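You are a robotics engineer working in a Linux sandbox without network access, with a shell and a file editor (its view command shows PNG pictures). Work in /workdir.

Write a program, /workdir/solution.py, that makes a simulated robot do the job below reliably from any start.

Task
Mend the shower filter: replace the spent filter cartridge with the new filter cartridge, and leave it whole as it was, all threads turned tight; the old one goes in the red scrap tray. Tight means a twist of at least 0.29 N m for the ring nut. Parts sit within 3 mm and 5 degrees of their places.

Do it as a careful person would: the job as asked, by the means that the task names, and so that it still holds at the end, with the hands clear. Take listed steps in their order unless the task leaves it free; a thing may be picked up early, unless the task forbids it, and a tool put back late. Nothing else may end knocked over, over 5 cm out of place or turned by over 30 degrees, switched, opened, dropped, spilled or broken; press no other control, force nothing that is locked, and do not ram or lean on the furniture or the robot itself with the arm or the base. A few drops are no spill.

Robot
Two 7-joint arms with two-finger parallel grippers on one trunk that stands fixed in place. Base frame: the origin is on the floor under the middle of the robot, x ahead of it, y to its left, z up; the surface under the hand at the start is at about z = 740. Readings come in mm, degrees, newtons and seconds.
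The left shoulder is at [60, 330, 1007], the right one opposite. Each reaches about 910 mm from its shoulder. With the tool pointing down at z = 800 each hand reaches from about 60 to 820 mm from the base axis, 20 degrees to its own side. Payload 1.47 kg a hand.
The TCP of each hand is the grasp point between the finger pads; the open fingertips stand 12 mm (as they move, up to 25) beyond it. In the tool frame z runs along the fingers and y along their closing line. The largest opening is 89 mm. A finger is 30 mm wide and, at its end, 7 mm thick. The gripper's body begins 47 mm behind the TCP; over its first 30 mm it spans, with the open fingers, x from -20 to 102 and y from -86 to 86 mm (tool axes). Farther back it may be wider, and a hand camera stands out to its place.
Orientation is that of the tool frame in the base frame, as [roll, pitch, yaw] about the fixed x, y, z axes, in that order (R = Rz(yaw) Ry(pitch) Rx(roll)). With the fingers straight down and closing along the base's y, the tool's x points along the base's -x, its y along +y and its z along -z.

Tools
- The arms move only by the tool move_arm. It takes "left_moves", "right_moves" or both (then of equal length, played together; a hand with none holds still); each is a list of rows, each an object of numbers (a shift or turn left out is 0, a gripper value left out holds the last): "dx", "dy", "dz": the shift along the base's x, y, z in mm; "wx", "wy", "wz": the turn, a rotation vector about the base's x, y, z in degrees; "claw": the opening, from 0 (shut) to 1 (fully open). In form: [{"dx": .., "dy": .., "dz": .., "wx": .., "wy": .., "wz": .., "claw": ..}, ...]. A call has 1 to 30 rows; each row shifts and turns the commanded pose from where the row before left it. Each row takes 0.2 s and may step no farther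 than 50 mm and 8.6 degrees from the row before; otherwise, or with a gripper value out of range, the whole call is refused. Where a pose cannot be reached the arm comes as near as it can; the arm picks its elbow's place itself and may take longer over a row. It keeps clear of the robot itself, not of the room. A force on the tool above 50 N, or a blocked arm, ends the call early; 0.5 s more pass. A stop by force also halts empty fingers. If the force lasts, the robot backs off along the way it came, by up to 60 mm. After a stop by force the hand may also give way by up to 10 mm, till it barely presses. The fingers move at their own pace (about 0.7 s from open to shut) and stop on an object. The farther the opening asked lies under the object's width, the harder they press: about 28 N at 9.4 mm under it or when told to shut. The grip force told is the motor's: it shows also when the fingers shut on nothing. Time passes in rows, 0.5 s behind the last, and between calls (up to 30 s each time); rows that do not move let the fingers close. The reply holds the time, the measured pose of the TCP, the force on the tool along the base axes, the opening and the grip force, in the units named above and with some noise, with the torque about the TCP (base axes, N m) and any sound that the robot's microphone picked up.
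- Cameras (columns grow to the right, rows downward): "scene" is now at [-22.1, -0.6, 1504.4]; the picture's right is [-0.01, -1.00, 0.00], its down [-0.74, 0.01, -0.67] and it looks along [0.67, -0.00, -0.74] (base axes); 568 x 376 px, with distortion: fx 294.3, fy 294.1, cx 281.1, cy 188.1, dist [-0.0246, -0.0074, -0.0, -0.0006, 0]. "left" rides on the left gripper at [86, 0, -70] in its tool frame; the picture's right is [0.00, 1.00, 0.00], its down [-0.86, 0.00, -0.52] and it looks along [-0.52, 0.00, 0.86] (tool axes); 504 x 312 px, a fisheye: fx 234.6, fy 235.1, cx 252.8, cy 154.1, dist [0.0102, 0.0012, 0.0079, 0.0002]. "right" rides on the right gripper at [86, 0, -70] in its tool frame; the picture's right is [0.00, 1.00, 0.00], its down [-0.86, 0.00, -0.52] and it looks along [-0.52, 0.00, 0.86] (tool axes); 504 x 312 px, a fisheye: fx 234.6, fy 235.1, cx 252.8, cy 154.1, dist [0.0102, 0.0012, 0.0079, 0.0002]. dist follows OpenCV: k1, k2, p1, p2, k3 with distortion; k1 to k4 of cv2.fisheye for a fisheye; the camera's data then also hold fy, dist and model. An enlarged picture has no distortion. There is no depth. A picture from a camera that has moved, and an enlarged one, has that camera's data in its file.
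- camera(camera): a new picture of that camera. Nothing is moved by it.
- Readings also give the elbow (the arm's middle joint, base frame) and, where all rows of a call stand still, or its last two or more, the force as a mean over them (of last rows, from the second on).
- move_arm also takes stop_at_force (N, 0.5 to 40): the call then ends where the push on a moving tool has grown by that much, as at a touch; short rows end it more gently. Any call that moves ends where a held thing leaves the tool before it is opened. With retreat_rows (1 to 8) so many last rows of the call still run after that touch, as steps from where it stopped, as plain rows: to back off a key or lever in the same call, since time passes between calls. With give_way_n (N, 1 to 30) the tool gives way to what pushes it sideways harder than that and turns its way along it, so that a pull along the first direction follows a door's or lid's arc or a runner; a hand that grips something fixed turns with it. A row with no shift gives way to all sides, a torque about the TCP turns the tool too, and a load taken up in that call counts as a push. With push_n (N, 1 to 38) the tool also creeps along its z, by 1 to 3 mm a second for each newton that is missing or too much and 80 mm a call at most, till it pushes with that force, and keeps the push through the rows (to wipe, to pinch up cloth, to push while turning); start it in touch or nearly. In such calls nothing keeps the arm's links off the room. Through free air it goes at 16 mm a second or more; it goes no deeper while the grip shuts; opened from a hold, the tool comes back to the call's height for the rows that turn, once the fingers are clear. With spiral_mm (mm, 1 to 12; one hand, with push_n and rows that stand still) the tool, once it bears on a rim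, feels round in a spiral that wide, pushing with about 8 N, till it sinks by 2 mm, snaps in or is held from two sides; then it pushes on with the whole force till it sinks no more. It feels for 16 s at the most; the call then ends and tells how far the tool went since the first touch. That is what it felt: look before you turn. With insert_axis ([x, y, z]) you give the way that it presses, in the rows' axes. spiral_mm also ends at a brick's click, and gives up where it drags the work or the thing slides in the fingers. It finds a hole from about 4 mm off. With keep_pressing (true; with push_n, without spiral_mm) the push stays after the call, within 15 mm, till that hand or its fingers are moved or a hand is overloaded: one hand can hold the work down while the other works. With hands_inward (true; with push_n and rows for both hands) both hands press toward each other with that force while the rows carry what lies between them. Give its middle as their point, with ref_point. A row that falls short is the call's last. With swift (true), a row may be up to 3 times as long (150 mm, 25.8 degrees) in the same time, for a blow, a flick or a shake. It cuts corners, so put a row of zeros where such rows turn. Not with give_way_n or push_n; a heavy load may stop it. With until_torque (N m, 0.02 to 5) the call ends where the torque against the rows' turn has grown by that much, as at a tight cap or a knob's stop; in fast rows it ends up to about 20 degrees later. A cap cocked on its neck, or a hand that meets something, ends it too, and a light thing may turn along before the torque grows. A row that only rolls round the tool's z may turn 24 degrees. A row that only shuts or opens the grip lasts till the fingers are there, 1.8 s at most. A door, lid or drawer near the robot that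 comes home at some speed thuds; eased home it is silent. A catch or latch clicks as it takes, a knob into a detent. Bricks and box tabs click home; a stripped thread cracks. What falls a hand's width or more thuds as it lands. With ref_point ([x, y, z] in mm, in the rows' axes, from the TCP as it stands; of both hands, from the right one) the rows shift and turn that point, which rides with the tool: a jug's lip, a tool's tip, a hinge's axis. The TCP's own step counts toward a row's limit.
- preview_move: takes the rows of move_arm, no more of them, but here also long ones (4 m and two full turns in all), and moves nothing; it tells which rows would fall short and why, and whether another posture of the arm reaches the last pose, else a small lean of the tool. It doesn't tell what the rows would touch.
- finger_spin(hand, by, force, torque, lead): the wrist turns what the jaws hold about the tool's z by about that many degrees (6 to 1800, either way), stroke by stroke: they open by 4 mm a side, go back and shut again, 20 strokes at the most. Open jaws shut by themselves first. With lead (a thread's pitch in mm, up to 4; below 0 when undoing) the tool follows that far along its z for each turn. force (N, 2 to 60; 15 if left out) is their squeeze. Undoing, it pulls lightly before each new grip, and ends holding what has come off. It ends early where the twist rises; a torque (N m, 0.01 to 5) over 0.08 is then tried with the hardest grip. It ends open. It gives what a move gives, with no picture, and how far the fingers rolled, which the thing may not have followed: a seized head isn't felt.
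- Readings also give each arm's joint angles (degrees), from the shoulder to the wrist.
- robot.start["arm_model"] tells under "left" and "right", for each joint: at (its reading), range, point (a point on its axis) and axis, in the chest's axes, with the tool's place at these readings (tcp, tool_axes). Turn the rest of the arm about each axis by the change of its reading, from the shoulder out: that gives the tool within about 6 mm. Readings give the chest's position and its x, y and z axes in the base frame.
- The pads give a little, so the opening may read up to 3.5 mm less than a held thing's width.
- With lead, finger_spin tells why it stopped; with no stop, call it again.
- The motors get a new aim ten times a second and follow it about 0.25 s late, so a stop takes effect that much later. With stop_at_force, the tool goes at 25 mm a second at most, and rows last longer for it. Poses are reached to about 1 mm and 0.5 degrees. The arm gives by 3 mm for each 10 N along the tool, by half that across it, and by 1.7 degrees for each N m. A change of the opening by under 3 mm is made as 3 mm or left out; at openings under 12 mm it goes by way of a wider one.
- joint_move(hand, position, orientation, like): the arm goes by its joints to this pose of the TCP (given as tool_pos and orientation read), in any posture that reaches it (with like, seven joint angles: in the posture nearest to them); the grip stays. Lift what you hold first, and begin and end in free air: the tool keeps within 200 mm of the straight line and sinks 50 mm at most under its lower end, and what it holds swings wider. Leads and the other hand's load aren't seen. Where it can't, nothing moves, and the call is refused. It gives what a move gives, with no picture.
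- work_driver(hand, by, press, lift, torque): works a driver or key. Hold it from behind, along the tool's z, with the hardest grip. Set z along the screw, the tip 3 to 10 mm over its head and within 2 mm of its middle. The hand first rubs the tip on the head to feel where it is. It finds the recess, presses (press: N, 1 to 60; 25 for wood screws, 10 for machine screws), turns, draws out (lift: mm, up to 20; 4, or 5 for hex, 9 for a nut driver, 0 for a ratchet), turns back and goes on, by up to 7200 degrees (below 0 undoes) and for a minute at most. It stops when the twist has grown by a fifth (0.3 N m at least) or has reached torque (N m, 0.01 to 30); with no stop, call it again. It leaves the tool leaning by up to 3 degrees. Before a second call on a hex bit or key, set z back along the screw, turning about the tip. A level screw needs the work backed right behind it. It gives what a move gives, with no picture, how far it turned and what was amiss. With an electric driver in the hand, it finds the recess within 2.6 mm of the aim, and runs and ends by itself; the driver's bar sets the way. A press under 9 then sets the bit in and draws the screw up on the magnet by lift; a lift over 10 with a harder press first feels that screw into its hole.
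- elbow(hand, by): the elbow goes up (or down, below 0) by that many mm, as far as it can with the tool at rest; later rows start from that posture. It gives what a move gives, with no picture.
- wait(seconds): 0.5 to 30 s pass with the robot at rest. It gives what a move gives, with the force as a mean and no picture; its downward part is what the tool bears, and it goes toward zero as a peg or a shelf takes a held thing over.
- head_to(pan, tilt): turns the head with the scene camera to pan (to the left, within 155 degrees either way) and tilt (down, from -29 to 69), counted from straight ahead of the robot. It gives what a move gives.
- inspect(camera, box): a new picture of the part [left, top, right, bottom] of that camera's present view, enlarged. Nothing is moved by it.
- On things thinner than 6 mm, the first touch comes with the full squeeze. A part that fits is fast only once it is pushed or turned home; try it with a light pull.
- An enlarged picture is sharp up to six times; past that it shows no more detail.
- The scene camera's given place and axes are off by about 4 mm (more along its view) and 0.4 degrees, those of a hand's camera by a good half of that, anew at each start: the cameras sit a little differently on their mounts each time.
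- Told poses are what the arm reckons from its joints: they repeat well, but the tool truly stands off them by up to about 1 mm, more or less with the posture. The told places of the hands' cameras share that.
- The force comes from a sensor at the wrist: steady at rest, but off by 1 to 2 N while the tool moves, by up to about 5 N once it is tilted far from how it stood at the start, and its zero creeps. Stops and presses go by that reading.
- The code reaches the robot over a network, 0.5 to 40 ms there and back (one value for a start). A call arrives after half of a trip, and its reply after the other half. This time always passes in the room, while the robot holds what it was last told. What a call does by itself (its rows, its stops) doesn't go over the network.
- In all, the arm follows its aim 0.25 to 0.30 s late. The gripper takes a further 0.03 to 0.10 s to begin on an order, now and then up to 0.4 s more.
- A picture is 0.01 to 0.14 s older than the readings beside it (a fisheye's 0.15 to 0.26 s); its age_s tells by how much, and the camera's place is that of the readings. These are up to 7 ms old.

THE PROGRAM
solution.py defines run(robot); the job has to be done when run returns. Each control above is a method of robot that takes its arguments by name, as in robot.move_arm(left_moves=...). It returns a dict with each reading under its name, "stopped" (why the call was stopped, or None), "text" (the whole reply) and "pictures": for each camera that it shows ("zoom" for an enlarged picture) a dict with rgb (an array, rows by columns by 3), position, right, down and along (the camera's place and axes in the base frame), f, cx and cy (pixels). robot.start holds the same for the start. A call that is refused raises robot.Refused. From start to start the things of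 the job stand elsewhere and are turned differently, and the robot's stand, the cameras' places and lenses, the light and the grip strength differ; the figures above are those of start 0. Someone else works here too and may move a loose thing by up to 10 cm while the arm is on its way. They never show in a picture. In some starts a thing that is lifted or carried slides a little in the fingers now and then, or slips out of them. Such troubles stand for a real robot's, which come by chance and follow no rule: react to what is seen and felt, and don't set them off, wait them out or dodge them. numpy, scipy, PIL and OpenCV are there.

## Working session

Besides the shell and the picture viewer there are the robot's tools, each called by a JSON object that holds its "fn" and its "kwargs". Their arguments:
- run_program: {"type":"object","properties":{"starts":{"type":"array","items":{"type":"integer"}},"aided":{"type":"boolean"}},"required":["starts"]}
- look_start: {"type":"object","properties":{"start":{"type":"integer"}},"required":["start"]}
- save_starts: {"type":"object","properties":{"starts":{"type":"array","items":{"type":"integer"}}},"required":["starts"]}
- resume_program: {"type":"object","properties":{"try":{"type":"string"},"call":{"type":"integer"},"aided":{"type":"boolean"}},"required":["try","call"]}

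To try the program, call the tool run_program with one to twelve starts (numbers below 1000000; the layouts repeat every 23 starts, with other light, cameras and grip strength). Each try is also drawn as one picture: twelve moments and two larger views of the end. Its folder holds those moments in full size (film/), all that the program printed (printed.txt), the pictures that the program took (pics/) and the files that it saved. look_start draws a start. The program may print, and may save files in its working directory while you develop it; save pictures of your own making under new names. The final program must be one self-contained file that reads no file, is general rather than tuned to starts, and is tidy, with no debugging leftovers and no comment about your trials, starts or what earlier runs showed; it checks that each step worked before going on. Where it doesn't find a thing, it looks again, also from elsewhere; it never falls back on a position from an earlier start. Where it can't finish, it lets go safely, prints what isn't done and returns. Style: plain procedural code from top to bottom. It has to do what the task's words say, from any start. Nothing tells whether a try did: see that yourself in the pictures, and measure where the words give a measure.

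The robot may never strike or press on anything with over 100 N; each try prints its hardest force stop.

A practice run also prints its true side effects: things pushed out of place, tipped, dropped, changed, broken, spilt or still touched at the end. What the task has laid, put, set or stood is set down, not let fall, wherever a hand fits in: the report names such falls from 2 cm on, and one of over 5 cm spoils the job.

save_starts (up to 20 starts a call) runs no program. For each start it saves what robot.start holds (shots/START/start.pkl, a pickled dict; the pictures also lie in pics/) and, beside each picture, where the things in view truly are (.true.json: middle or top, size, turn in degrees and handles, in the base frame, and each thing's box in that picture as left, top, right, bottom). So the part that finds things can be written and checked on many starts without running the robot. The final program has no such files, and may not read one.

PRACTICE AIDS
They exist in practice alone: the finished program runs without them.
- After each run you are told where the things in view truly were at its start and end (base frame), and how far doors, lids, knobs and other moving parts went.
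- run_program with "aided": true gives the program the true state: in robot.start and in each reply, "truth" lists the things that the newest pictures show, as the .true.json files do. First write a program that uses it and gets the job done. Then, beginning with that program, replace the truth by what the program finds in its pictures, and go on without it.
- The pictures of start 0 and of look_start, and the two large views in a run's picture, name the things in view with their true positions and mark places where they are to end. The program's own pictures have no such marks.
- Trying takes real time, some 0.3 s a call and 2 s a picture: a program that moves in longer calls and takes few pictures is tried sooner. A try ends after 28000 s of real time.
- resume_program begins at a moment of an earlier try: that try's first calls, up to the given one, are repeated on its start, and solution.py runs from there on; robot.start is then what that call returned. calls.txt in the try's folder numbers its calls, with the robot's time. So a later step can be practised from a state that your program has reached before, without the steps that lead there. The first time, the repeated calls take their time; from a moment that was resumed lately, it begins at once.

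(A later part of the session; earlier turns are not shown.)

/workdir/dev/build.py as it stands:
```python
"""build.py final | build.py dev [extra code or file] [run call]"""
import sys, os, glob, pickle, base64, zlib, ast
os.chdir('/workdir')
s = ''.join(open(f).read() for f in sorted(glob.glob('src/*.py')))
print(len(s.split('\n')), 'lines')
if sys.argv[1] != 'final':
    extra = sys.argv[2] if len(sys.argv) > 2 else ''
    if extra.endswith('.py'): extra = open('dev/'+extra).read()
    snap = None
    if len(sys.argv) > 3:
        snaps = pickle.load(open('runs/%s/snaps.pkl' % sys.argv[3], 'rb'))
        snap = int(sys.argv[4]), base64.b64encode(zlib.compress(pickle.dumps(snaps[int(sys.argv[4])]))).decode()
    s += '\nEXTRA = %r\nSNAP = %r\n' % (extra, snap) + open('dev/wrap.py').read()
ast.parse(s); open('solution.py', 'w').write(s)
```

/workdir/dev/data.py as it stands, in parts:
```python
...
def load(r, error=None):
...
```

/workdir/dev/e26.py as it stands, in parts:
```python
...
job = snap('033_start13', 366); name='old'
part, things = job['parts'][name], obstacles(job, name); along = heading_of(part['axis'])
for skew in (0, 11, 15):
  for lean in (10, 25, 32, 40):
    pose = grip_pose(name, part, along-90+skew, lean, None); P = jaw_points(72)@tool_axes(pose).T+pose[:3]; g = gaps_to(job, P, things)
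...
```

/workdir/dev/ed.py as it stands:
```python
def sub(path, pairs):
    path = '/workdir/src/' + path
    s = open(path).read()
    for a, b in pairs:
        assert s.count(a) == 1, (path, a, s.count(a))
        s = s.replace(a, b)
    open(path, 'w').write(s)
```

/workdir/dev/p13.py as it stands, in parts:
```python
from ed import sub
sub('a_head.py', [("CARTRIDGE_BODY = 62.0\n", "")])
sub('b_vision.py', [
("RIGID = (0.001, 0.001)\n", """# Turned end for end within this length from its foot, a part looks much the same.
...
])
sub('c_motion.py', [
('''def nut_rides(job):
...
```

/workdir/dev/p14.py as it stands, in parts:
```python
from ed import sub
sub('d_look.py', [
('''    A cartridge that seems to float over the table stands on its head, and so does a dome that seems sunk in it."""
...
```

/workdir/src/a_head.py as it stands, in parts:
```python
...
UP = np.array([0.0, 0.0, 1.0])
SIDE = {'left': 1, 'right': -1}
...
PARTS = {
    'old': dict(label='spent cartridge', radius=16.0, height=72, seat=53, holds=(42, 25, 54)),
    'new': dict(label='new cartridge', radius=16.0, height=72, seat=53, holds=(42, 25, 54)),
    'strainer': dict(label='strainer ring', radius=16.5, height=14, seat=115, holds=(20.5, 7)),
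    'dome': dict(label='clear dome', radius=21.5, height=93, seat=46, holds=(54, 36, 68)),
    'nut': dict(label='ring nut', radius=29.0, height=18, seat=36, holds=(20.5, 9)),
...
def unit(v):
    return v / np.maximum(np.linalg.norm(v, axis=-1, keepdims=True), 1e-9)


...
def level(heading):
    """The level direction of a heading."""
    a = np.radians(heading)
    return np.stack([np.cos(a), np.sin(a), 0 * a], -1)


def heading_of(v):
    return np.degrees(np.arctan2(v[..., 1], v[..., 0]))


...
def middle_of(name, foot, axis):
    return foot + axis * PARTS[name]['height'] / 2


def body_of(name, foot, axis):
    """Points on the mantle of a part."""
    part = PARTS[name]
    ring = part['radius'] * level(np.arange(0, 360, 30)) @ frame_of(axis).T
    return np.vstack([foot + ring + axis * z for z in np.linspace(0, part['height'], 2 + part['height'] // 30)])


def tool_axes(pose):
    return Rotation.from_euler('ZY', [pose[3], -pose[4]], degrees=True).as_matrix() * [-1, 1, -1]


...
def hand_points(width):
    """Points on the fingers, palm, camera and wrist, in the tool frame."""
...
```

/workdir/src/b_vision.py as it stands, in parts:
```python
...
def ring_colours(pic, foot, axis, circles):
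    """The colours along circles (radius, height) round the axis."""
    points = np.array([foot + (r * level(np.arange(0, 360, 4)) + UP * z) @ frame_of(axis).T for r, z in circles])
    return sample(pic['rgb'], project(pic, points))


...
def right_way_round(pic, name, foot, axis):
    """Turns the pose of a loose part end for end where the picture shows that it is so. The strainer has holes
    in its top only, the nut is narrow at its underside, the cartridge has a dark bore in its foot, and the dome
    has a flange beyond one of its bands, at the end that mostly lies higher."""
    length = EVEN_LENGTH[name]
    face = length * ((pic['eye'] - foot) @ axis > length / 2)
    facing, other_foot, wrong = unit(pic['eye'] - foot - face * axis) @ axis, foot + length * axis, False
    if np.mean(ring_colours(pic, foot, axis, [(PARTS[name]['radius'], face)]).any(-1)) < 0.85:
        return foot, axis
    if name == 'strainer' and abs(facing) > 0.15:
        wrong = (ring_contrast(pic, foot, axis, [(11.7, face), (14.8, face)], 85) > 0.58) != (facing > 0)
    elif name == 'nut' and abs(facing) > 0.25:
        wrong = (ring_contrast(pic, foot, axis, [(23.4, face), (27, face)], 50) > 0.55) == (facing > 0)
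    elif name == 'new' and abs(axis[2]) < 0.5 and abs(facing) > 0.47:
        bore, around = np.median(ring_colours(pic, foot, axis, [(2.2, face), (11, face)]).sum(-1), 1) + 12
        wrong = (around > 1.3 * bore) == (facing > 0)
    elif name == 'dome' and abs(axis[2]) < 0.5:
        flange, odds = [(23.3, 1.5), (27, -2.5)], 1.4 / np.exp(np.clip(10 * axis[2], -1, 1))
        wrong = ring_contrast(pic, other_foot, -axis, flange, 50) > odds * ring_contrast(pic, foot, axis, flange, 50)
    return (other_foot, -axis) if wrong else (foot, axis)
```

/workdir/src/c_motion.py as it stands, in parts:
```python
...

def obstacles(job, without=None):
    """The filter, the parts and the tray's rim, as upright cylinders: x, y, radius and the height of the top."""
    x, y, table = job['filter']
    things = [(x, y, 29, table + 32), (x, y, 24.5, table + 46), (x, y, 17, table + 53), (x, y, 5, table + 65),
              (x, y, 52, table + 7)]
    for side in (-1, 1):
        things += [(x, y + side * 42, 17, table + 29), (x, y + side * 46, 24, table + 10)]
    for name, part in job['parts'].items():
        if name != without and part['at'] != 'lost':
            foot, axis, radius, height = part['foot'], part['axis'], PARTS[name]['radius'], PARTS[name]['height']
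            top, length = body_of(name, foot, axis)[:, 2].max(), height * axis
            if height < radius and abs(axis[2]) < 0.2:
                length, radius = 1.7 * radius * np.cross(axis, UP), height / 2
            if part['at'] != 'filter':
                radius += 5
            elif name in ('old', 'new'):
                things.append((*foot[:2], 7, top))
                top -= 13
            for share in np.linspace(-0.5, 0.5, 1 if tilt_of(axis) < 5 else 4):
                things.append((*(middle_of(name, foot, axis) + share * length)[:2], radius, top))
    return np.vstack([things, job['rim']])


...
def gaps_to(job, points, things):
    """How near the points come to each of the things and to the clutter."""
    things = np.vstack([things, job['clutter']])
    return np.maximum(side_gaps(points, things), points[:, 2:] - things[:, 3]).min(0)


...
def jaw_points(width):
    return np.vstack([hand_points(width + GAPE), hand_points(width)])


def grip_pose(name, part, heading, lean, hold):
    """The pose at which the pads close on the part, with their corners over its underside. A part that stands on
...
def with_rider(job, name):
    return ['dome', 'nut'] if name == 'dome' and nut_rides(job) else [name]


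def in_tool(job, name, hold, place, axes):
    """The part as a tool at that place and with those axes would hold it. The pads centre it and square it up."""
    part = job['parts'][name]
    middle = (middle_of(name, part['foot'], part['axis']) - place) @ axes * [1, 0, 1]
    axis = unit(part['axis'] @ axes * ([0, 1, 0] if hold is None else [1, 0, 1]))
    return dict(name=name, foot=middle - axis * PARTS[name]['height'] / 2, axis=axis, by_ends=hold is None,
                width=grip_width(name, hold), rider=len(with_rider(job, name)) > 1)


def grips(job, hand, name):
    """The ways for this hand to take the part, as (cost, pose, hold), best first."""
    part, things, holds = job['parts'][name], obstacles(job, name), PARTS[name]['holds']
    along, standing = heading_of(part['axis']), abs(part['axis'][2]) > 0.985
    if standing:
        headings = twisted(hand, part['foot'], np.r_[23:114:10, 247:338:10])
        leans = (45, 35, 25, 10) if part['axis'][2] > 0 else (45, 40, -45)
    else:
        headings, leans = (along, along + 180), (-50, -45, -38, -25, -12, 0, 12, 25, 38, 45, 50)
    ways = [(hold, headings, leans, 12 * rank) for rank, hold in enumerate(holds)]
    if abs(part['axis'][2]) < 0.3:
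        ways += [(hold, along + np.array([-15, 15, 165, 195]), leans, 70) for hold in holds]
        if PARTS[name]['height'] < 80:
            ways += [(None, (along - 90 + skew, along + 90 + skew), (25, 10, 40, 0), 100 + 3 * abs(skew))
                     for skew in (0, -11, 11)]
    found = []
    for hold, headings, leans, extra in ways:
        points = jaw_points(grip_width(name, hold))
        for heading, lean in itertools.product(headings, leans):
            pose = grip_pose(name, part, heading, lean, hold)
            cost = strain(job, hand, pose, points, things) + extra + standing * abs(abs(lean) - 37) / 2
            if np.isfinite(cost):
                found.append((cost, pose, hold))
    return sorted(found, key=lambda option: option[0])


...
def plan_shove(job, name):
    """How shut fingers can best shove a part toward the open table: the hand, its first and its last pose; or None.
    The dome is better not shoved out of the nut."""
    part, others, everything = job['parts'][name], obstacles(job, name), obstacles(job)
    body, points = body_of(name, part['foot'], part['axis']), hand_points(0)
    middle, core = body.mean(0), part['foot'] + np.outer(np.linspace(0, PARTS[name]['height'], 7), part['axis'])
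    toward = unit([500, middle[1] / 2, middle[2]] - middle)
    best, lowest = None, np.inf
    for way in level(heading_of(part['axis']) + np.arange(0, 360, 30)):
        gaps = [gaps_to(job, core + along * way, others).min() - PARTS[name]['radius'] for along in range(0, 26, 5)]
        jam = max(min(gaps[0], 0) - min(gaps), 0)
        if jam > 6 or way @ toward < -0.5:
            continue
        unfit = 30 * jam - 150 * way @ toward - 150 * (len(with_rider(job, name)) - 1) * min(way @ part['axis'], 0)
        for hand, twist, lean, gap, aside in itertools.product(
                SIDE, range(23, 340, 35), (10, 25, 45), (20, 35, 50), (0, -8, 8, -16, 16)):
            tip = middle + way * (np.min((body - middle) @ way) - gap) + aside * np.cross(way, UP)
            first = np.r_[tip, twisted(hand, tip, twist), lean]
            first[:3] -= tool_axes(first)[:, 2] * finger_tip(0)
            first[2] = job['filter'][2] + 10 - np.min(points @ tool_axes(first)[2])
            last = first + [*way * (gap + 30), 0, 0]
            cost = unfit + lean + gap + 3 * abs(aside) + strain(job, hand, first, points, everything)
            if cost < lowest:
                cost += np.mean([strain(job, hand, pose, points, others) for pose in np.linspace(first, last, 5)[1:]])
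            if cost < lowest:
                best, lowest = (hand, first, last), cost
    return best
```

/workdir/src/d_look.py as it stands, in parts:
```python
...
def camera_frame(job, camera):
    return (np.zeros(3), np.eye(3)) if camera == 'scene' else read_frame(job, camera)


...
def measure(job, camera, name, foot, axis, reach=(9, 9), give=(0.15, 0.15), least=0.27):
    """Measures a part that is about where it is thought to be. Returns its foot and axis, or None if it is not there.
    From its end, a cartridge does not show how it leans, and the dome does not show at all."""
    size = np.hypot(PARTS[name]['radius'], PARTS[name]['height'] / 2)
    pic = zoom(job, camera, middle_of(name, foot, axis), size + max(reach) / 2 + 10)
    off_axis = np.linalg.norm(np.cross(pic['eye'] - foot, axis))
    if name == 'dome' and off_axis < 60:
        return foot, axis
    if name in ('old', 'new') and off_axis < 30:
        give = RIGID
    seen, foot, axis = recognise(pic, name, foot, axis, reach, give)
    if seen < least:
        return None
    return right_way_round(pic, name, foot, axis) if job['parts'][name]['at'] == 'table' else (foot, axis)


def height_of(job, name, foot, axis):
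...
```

View /workdir/m0.png

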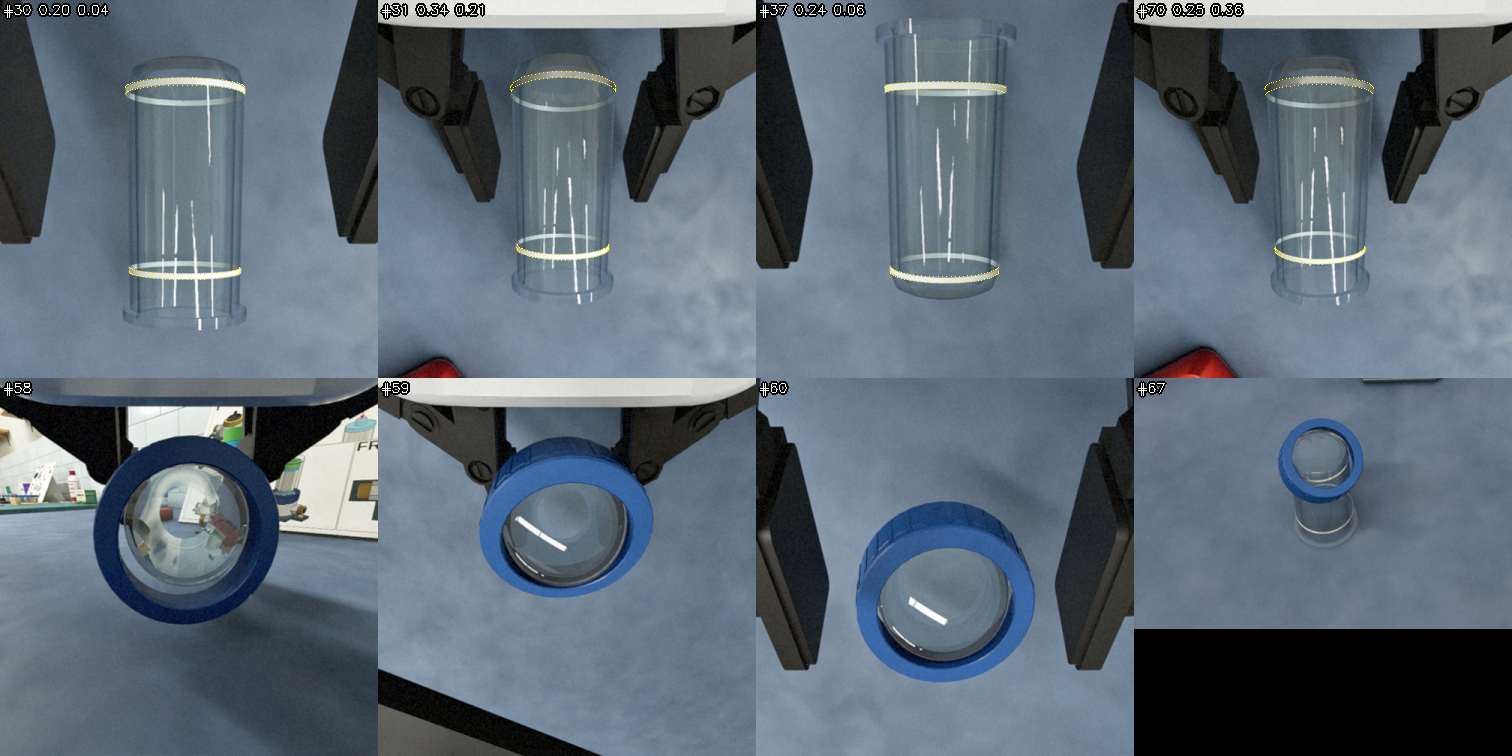

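```bash
cd /workdir/dev && cat > p15.py <<'EOF'
from ed import sub
sub('b_vision.py', [
("""    if np.mean(ring_colours(pic, foot, axis, [(PARTS[name]['radius'], face)]).any(-1)) < 0.85:
""", """    if not ring_colours(pic, foot, axis, [(PARTS[name]['radius'] / 2, face)]).any(-1).all():
""")])
sub('d_look.py', [
("""    if seen < least:
        return None
    return right_way_round(pic, name, foot, axis) if job['parts'][name]['at'] == 'table' else (foot, axis)
""", """    if seen < least:
        return None
    in_the_open = job['parts'][name]['at'] == 'table' and camera_frame(job, camera)[0][2] > job['filter'][2] + 90
    return right_way_round(pic, name, foot, axis) if in_the_open else (foot, axis)
""")])
EOF
PYTHONPATH=. python3 p15.py; cat > e71.py <<'EOF'
from data import *
job = pickle.load(open('/workdir/runs/056_start74/snaps.pkl','rb'))[402]
def ax(t, h): return np.sin(np.radians(t))*level(h) + UP*np.cos(np.radians(t))
for dome, nut in ((([577, 69.2, 771.6], ax(96,-70)), ([587.7,39.6,769.5], ax(91,106))), (([577.4,110.8,776.6], ax(98,-81)), ([580.3,84.2,769.3], ax(90,-74)))):
    job['parts']['dome'] = dict(at='table', foot=np.array(dome[0]), axis=dome[1]); job['parts']['nut'] = dict(at='table', foot=np.array(nut[0]), axis=nut[1])
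    name = 'dome'
    print('nut at', (middle_of('nut', job['parts']['nut']['foot'], nut[1]) - dome[0]) @ dome[1], [len(grips(job, h, name)) for h in SIDE])
    part, others, everything = job['parts'][name], obstacles(job, name), obstacles(job)
    for hold in (54, 68, 75):
        for lean in (-45, -25, 0, 25, 45):
            pose = grip_pose(name, part, heading_of(part['axis']) + 180, lean, hold); pts = jaw_points(43) @ tool_axes(pose).T + pose[:3]
            g = gaps_to(job, pts, others); print(hold, lean, 'gap %.1f' % g.min(), others[g.argmin()] if g.argmin() < len(others) else 'clutter')
    body, points = body_of(name, part['foot'], part['axis']), hand_points(0)
    middle, core = body.mean(0), part['foot'] + np.outer(np.linspace(0, PARTS[name]['height'], 7), part['axis'])
    toward = unit([500, middle[1] / 2, middle[2]] - middle)
    for a in range(0, 360, 30):
        way = level(heading_of(part['axis']) + a)
        gaps = [gaps_to(job, core + along * way, others).min() - PARTS[name]['radius'] for along in range(0, 26, 5)]
        print(a, 'jam %.1f toward %.2f' % (max(min(gaps[0], 0) - min(gaps), 0), way @ toward))
EOF
python3 e71.py
```

```text
nut at 22.610490946385227 [0, 0]
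54 -45 gap -6.0 [608.91  55.04  14.   798.5 ]
54 -25 gap -4.3 [608.91  55.04  14.   798.5 ]
54 0 gap -0.7 [657.87   0.2   29.   772.25]
54 25 gap -9.5 [657.73  -0.81  16.5  869.35]
54 45 gap -6.7 [657.87   0.2   24.5  786.25]
68 -45 gap -6.6 [657.87   0.2   24.5  786.25]
68 -25 gap -8.0 [657.87   0.2   29.   772.25]
68 0 gap -10.7 [657.87   0.2   29.   772.25]
68 25 gap -12.0 [657.87   0.2   24.5  786.25]
68 45 gap -15.9 [657.87   0.2   24.5  786.25]
75 -45 gap -9.0 [657.87   0.2   29.   772.25]
75 -25 gap -9.1 [657.87   0.2   24.5  786.25]
75 0 gap -13.3 [657.87   0.2   29.   772.25]
75 25 gap -12.8 [657.87   0.2   24.5  786.25]
75 45 gap -14.6 [657.87   0.2   24.5  786.25]
0 jam 2.3 toward -0.21
30 jam 6.1 toward -0.67
60 jam 7.4 toward -0.95
90 jam 3.4 toward -0.98
120 jam 7.3 toward -0.74
150 jam 6.2 toward -0.31
180 jam 2.4 toward 0.21
210 jam 7.4 toward 0.67
240 jam 6.6 toward 0.95
270 jam 4.6 toward 0.98
300 jam 8.2 toward 0.74
330 jam 6.6 toward 0.31
nut at 36.328017044583454 [0, 0]
54 -45 gap -11.2 [606.48  82.34  14.   798.3 ]
54 -25 gap -11.1 [606.48  82.34  14.   798.3 ]
54 0 gap -10.8 [559.09  68.75  14.   798.3 ]
54 25 gap -9.9 [606.48  82.34  14.   798.3 ]
54 45 gap -11.6 [658.21   0.29  16.   852.32]
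68 -45 gap -6.3 [559.09  68.75  14.   798.3 ]
68 -25 gap -4.7 [559.09  68.75  14.   798.3 ]
68 0 gap 0.0 [559.09  68.75  14.   798.3 ]
68 25 gap -12.6 [657.73  -0.81  16.5  869.35]
68 45 gap -13.9 [657.73  -0.81  16.5  869.35]
75 -45 gap -0.4 [559.09  68.75  14.   798.3 ]
75 -25 gap 1.5 [559.09  68.75  14.   798.3 ]
75 0 gap 6.8 [559.09  68.75  14.   798.3 ]
75 25 gap -12.8 [657.73  -0.81  16.5  869.35]
75 45 gap -11.3 [657.73  -0.81  16.5  869.35]
0 jam 0.9 toward 0.21
30 jam 6.0 toward -0.31
60 jam 7.6 toward -0.74
90 jam 6.8 toward -0.98
120 jam 6.1 toward -0.95
150 jam 7.2 toward -0.67
180 jam 0.8 toward -0.21
210 jam 5.5 toward 0.31
240 jam 4.5 toward 0.74
270 jam 2.7 toward 0.98
300 jam 7.9 toward 0.95
330 jam 4.7 toward 0.67
```

```bash
cd /workdir/dev && cat > p16.py <<'EOF'
from ed import sub
sub('a_head.py', [("holds=(54, 36, 68)", "holds=(54, 36, 72)")])
sub('c_motion.py', [
("def obstacles(job, without=None):", "def obstacles(job, *without):"),
("if name != without and part", "if name not in without and part"),
('''def in_tool(''', '''def rider_top(job, name):
    """How far over the part's foot the nut ends, if it rides on it."""
    part, nut = job['parts'][name], job['parts']['nut']
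    along = (body_of('nut', nut['foot'], nut['axis']) - part['foot']) @ part['axis']
    return along.max() if len(with_rider(job, name)) > 1 else 0


def in_tool('''),
("""    part, things, holds = job['parts'][name], obstacles(job, name), PARTS[name]['holds']
""", """    part, things = job['parts'][name], obstacles(job, name)
    holds = [hold for hold in PARTS[name]['holds'] if hold > rider_top(job, name)]
"""),
("    The dome is better not shoved out of the nut.", "    The dome is best shoved so that the nut stays behind at its flange."),
("job['parts'][name], obstacles(job, name), obstacles(job)\n", "job['parts'][name], obstacles(job, *with_rider(job, name)), obstacles(job)\n"),
("150 * (len(with_rider(job, name)) - 1) * min(way @ part['axis'], 0)", "4 * rider_top(job, name) * way @ part['axis']"),
])
EOF
PYTHONPATH=. python3 p16.py; cd ..; awk 'length>120 {print FILENAME": "FNR}' src/*.py; python3 dev/build.py dev "def screw_on(*a): raise SystemExit" 056_start74 402
```

```text
1383 lines
```

{"fn": "resume_program", "kwargs": {"try": "056_start74", "call": 402, "aided": true}}

```text
start 74: the program ran to its end; ended at 889 s after 131 calls; force stops 0; side effects: none; picture: runs/060_start74/film.png
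truly, at the start (base frame, mm): new filter cartridge middle [619.0, -207.0, 776.0], turned -156.0 degrees; strainer ring middle [658.0, 0.0, 862.0], turned -90.0 degrees; clear filter dome middle [658.0, 0.0, 832.0], turned -90.0 degrees; ring nut middle [658.0, 0.0, 785.0], turned -90.0 degrees; spent filter cartridge middle [658.0, 0.0, 829.0], turned -90.0 degrees; scrap top [698.0, 260.0, 744.0], turned -90.0 degrees
truly, at the end (base frame, mm): new filter cartridge middle [659.0, 0.0, 829.0], turned -130.0 degrees; strainer ring middle [659.0, 0.0, 862.0], turned -88.0 degrees; clear filter dome middle [658.0, 0.0, 832.0], turned -28.0 degrees; ring nut middle [658.0, 0.0, 793.0], turned -5.0 degrees; spent filter cartridge middle [700.0, 264.0, 780.0], turned -67.0 degrees; scrap top [698.0, 260.0, 744.0], turned -90.0 degrees; shower filter leaflet middle [827.0, -53.0, 873.0], turned -83.0 degrees; red scrap tray middle [698.0, 260.0, 752.0], turned -90.0 degrees
EXC SystemExit()
END t=889 cpu=33 made slips=0
```

```bash
cd /workdir && grep -v "ident old\|seen 0.[012]\| tray " runs/060_start74/log.txt | cut -c1-170 | head -40;  python3 dev/build.py dev "def screw_on(*a): raise SystemExit" 059_start74 474
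```

```text
== stock call 402 t=666 free
   #4 s ident nut at [605.  49. 762.] seen 0.66 [587.7  39.6 769.5] tilt 91 head 106 | true [586.0, 48.0, 768.0] tilt 90 err [-0.9  0.3  1.4]
   #5 s ident dome at [605.  49. 762.] seen 0.46 [577.   69.1 771.4] tilt 96 head -70 | true [594.0, 26.0, 766.0] tilt 96 err [-1.  -0.2  0.5]
   #7 s ident dome at [630.   0. 762.] seen 0.46 [592.7  10.1 772. ] tilt 96 head -69 | true [594.0, 26.0, 766.0] tilt 96 err [ 15.1 -59.2   1.3]
   #8 s ident dome at [588. -18. 762.] seen 0.46 [592.7  10.2 772.1] tilt 96 head -69 | true [594.0, 26.0, 766.0] tilt 96 err [ 15.  -59.1   1.4]
   #12 s ident dome at [666. -27. 762.] seen 0.47 [592.4  10.2 772.3] tilt 96 head -69 | true [594.0, 26.0, 766.0] tilt 96 err [ 14.8 -59.1   1.5]
   #13 s ident dome at [582.  57. 762.] seen 0.47 [577.   69.2 771.6] tilt 96 head -70 | true [594.0, 26.0, 766.0] tilt 96 err [-1.  -0.2  0.6]
shove dome ('left', array([606.6, 114.5, 776.7, 281.1,  10. ]), array([595.7,  50.5, 776.7, 281.1,  10. ]))
== stock call 423 t=702 free
   #17 s ident nut at [585.  48. 769.] seen 0.66 [579.1   4.7 768.4] tilt 76 head 108 | true [578.0, 13.0, 770.0] tilt 104 err [-1.6  0.1  0.6]
   #18 s ident dome at [593.  26. 762.] seen 0.47 [567.7  29.3 769.5] tilt 95 head -63 | true [589.0, -12.0, 765.0] tilt 96 err [-0.6 -0.1  0.6]
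   #20 s ident dome at [618. -45. 762.] seen 0.46 [590.3 -27.6 770.9] tilt 95 head -64 | true [589.0, -12.0, 765.0] tilt 96 err [ 21.8 -57.1   1.7]
   #21 s ident dome at [642.   6. 762.] seen 0.45 [567.5  29.7 769.4] tilt 94 head -64 | true [589.0, -12.0, 765.0] tilt 96 err [-1.   0.1  1. ]
   #24 s ident dome at [582.  21. 762.] seen 0.46 [567.9  29.2 769.3] tilt 95 head -63 | true [589.0, -12.0, 765.0] tilt 96 err [-0.4 -0.3  0.5]
   #25 s ident dome at [669. -30. 762.] seen 0.45 [590.2 -27.4 771.1] tilt 95 head -64 | true [589.0, -12.0, 765.0] tilt 96 err [ 21.7 -56.9   1.9]
shove dome ('left', array([592.9,  84.7, 776.7,  68.7,  10. ]), array([588.1,   4.8, 776.7,  68.7,  10. ]))
== stock call 445 t=742 free
   #30 s ident nut at [576.  13. 771.] seen 0.83 [579.3 -24.1 769.2] tilt 88 head 98 | true [579.0, -16.0, 769.0] tilt 92 err [-1.   0.8  0.5]
   #31 s ident dome at [588. -12. 762.] seen 0.95 [577.3 -14.9 768.6] tilt 94 head -79 | true [588.0, -61.0, 764.0] tilt 94 err [-2.1  0.5  1.2]
pick_up t=748 dome right [588.9 -76.  775.3 -79.3 -38. ] twist 105 hold 54
   #32 r dome seen 0.91 [578.8 -15.2 768.2] tilt 94.3 moved [ 1.5 -0.3 -0.4] | true [588.0, -61.0, 764.0] tilt 94 err [-0.5  0.3  0.7]
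   #33 r dome seen 0.93 [579.2 -15.  768.3] tilt 94.3 moved [ 0.3  0.2 -0.3] | true [588.0, -61.0, 764.0] tilt 94 err [-0.2  0.5  0.8]
   #34 r dome seen 0.93 [579.  -14.9 787.4] tilt 94.3 moved [ 0.2 -0.3 -0.4] | true [587.0, -60.0, 783.0] tilt 94 err [ 0.6 -0.4  0.9]
   #35 r dome seen 0.38 [ 528.3 -159.1  770.8] tilt 0.4 moved [-2.4  1.5  0.4] | true [531.0, -161.0, 817.0] tilt 1 err [-2.3  2.   0.3]
lower t=780 [ 519.8 -153.6  801.5  -33.1   56.4] twist 54 now [ 519.  -153.   831.2  -33.1   56.5] held [44.3  0.2 43.9] True
let_go t=786 [ 519.9 -153.8  808.3  -33.3   56.3]
   #36 r dome seen 0.48 [ 528.4 -160.2  740.3] tilt 0.1 moved [-1.5  0.1 -6.7] | true [530.0, -161.0, 786.0] tilt 0 err [-1.4  0.8  0.8]
== stock call 475 t=790 free
   #41 s ident strainer at [658.   0. 862.] seen 0.91 [658.7  -0.1 855.3] tilt 0 head -39 | true [659.0, 0.0, 862.0] tilt 0 err [-0.3 -0.1  0.3]
   #42 l strainer seen 0.96 [658.7  -0.1 855.9] tilt 0.1 moved [1.  0.8 0.6] | true [659.0, 0.0, 862.0] tilt 0 err [-0.3 -0.1  0.9]
   #43 s ident nut at [ 530. -160.  762.] seen 0.48 [ 527.9 -161.1  740.3] tilt 0 head 85 | true [530.0, -161.0, 749.0] tilt 0 err [-2.1 -0.1  0.3]
   #44 s ident dome at [ 529. -160.  787.] seen 0.77 [ 527.9 -161.3  740.3] tilt 0 head 46 | true [530.0, -161.0, 786.0] tilt 0 err [-2.1 -0.3  0.8]
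pick_up t=808 dome left [ 520.8 -159.8  805.5   -3.3   35. ] twist 43 hold 54
   #45 l dome seen 0.94 [ 529.4 -161.   740.1] tilt 0.1 moved [ 0.9 -0.8 -0.2] | true [530.0, -161.0, 786.0] tilt 0 err [-0.5  0.   0.6]
   #46 l dome seen 0.72 [ 529.7 -161.   740.3] tilt 0.1 moved [ 0.3 -0.  -0. ] | true [530.0, -161.0, 786.0] tilt 0 err [-0.2 -0.   0.8]
   #47 l dome seen 0.75 [ 529.5 -161.3  771. ] tilt 0.3 moved [ 0.3 -0.2  0.9] | true [530.0, -161.0, 817.0] tilt 0 err [-0.4 -0.5  0.5]
   #48 l dome seen 0.74 [658.6   1.  911.7] tilt 0.5 moved [-0.3  0.   0. ] | true [659.0, 1.0, 958.0] tilt 1 err [-0.7  0.2  0.2]
lower t=838 [650.2  -1.6 850.3  14.1  35.1] twist 43 now [650.6  -1.7 976.2  14.1  35.1] held [30.4 -0.1 56.9] True
let_go t=853 [650.2  -2.6 850.5  14.1  35.2]
   #49 l dome seen 0.73 [657.6  -1.  787. ] tilt 0.3 moved [-0.2 -0.6  0.6] | true [658.0, 0.0, 832.0] tilt 0 err [-0.4 -1.3  1.5]
1383 lines
```

{"fn": "resume_program", "kwargs": {"try": "059_start74", "call": 474, "aided": true}}

```text
start 74: the program ran to its end; ended at 1415 s after 448 calls; force stops 0; side effects: none; picture: runs/061_start74/film.png
truly, at the start (base frame, mm): new filter cartridge middle [619.0, -207.0, 776.0], turned -156.0 degrees; strainer ring middle [658.0, 0.0, 862.0], turned -90.0 degrees; clear filter dome middle [658.0, 0.0, 832.0], turned -90.0 degrees; ring nut middle [658.0, 0.0, 785.0], turned -90.0 degrees; spent filter cartridge middle [658.0, 0.0, 829.0], turned -90.0 degrees; scrap top [698.0, 260.0, 744.0], turned -90.0 degrees
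truly, at the end (base frame, mm): new filter cartridge middle [659.0, 0.0, 829.0], turned -130.0 degrees; strainer ring middle [659.0, 0.0, 862.0], turned -88.0 degrees; clear filter dome middle [657.0, 0.0, 832.0], turned -67.0 degrees; ring nut middle [658.0, 0.0, 793.0], turned -168.0 degrees; spent filter cartridge middle [700.0, 264.0, 780.0], turned -67.0 degrees; scrap top [698.0, 260.0, 744.0], turned -90.0 degrees
EXC SystemExit()
Setback: the clear dome does not rest as it seemed to.
Setback: the clear dome does not rest as it seemed to.
Setback: the clear dome does not rest as it seemed to.
Setback: the clear dome does not rest as it seemed to.
Setback: the clear dome does not rest as it seemed to.
Setback: the clear dome does not rest as it seemed to.
Setback: the clear dome does not rest as it seemed to.
Setback: the clear dome does not rest as it seemed to.
Setback: the clear dome does not rest as it seemed to.
Setback: the clear dome does not rest as it seemed to.
END t=1415 cpu=105 made slips=0
```

```bash
cd /workdir && grep -v "ident old\|seen 0.[012]\| tray " runs/061_start74/log.txt | cut -c1-170 | head -40
```

```text
== stock call 474 t=784 free
   #5 s ident strainer at [658.   0. 862.] seen 0.91 [658.7  -0.1 855.3] tilt 0 head -26 | true [659.0, 0.0, 862.0] tilt 0 err [-0.3 -0.1  0.3]
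   #6 l strainer seen 0.95 [658.6  -0.3 855.8] tilt 0.1 moved [0.9 0.5 0.5] | true [659.0, 0.0, 862.0] tilt 0 err [-0.3 -0.3  0.8]
   #9 s ident nut at [ 474. -102.  762.] seen 0.83 [444.3 -99.3 769.3] tilt 90 head 48 | true [453.0, -93.0, 768.0] tilt 90 err [-2.7  0.4  1.3]
   #10 s ident dome at [482. -68. 766.] seen 0.46 [ 439.7 -106.1  763.9] tilt 91 head 41 | true [481.0, -69.0, 766.0] tilt 88 err [-6.4 -6.4 -3.2]
   #11 s ident dome at [504. -48. 762.] seen 0.45 [489.  -63.2 761.8] tilt 90 head 42 | true [481.0, -69.0, 766.0] tilt 88 err [42.7 36.8 -4.2]
   #15 s ident dome at [468. -75. 762.] seen 0.46 [ 439.7 -106.2  763.7] tilt 91 head 41 | true [481.0, -69.0, 766.0] tilt 88 err [-6.4 -6.5 -3.3]
shove dome ('left', array([537.4, -92. , 776.7,  51.9,  10. ]), array([490.1, -75.7, 776.7,  51.9,  10. ]))
== stock call 503 t=833 free
   #21 s ident nut at [450. -93. 769.] seen 0.70 [434.4 -95.2 769.4] tilt 90 head 52 | true [443.0, -88.0, 768.0] tilt 90 err [-3.  -0.2  1.3]
   #22 s ident dome at [482. -68. 762.] seen 0.49 [ 429.7 -109.5  763. ] tilt 91 head 58 | true [460.0, -61.0, 766.0] tilt 88 err [-5.6 -9.1 -3.6]
   #24 s ident dome at [474. -36. 762.] seen 0.46 [463.2 -53.2 764.2] tilt 91 head 58 | true [460.0, -61.0, 766.0] tilt 88 err [28.1 47.  -2.9]
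   #29 s ident dome at [441. -93. 762.] seen 0.50 [ 429.7 -109.6  763.5] tilt 91 head 58 | true [460.0, -61.0, 766.0] tilt 88 err [-5.7 -9.1 -3.4]
pick_up t=840 dome left [473.3 -39.7 770.9  58.1 -50. ] twist 100 hold 72
   #31 l dome seen 0.48 [483.8 -19.3 750.9] tilt 88.9 moved [ 54.1  90.3 -12.6] | true [460.0, -61.0, 766.0] tilt 88 err [ -0.8   2.2 -14.2]
Setback: the clear dome does not rest as it seemed to.
== stock call 523 t=854 free
   #35 s ident nut at [450. -93. 769.] seen 0.70 [434.4 -95.2 769.4] tilt 90 head 52 | true [443.0, -88.0, 768.0] tilt 90 err [-3.  -0.2  1.3]
   #36 s ident dome at [459. -59. 763.] seen 0.45 [463.7 -53.  763.9] tilt 91 head 58 | true [460.0, -61.0, 766.0] tilt 88 err [28.4 47.4 -3.2]
   #37 s ident dome at [474. -36. 762.] seen 0.46 [463.3 -53.3 764.2] tilt 91 head 58 | true [460.0, -61.0, 766.0] tilt 88 err [28.2 47.  -2.9]
   #42 s ident dome at [441. -93. 762.] seen 0.50 [ 429.7 -109.6  763.5] tilt 91 head 58 | true [460.0, -61.0, 766.0] tilt 88 err [-5.7 -9.1 -3.4]
pick_up t=858 dome left [472.8 -40.4 771.7  58.1 -45. ] twist 100 hold 72
   #44 l dome seen 0.48 [483.2 -20.  771.7] tilt 88.9 moved [53.5 89.7  8.3] | true [460.0, -61.0, 766.0] tilt 88 err [-1.3  1.5  6.6]
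Setback: the clear dome does not rest as it seemed to.
== stock call 541 t=871 free
   #48 s ident nut at [450. -93. 769.] seen 0.72 [445.8 -80.8 769.3] tilt 90 head -128 | true [443.0, -88.0, 768.0] tilt 90 err [-2.8  0.1  1.3]
   #49 s ident dome at [459. -59. 773.] seen 0.46 [463.3 -53.3 764.3] tilt 91 head 58 | true [460.0, -61.0, 766.0] tilt 88 err [28.2 47.  -2.9]
   #50 s ident dome at [474. -36. 762.] seen 0.45 [463.3 -53.3 764.2] tilt 91 head 58 | true [460.0, -61.0, 766.0] tilt 88 err [28.2 47.  -2.9]
   #56 s ident dome at [441. -93. 762.] seen 0.50 [ 429.7 -109.6  763.5] tilt 91 head 58 | true [460.0, -61.0, 766.0] tilt 88 err [-5.7 -9.1 -3.4]
pick_up t=876 dome left [472.2 -41.4 772.8  58.1 -38. ] twist 100 hold 72
   #57 l dome seen 0.50 [484.  -20.8 768.8] tilt 88.9 moved [54.3 88.8  5.3] | true [460.0, -61.0, 766.0] tilt 88 err [-0.6  0.8  3.7]
Setback: the clear dome does not rest as it seemed to.
== stock call 559 t=890 free
   #61 s ident nut at [450. -93. 769.] seen 0.70 [434.4 -95.2 769.4] tilt 90 head 52 | true [443.0, -88.0, 768.0] tilt 90 err [-3.  -0.2  1.3]
   #62 s ident dome at [459. -60. 770.] seen 0.45 [463.9 -52.9 763.5] tilt 91 head 58 | true [460.0, -61.0, 766.0] tilt 88 err [28.5 47.6 -3.4]
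   #63 s ident dome at [474. -36. 762.] seen 0.45 [463.4 -53.2 764.1] tilt 91 head 58 | true [460.0, -61.0, 766.0] tilt 88 err [28.2 47.1 -3. ]
   #69 s ident dome at [441. -93. 762.] seen 0.51 [ 429.7 -109.6  763.5] tilt 91 head 58 | true [460.0, -61.0, 766.0] tilt 88 err [-5.7 -9.1 -3.4]
pick_up t=894 dome left [473.3 -39.7 770.9  58.1 -50. ] twist 100 hold 72
   #70 l dome seen 0.48 [483.9 -19.  751.1] tilt 88.9 moved [ 54.2  90.6 -12.4] | true [460.0, -61.0, 766.0] tilt 88 err [ -0.7   2.5 -14. ]
Setback: the clear dome does not rest as it seemed to.
```

```bash
cd /workdir && ls && ls runs | tail -5 && wc -l src/*.py && cat dev/build.py
```

```text
dev
m0.png
m1.png
pics
runs
shots
solution.py
src
start0
057_start74
058_start74
059_start74
060_start74
061_start74
  123 src/a_head.py
  242 src/b_vision.py
  378 src/c_motion.py
  260 src/d_look.py
  379 src/e_task.py
 1382 total
"""build.py final | build.py dev [extra code or file] [run call]"""
import sys, os, glob, pickle, base64, zlib, ast
os.chdir('/workdir')
s = ''.join(open(f).read() for f in sorted(glob.glob('src/*.py')))
print(len(s.split('\n')), 'lines')
if sys.argv[1] != 'final':
    extra = sys.argv[2] if len(sys.argv) > 2 else ''
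    if extra.endswith('.py'): extra = open('dev/'+extra).read()
    snap = None
    if len(sys.argv) > 3:
        snaps = pickle.load(open('runs/%s/snaps.pkl' % sys.argv[3], 'rb'))
        snap = int(sys.argv[4]), base64.b64encode(zlib.compress(pickle.dumps(snaps[int(sys.argv[4])]))).decode()
    s += '\nEXTRA = %r\nSNAP = %r\n' % (extra, snap) + open('dev/wrap.py').read()
ast.parse(s); open('solution.py', 'w').write(s)
```

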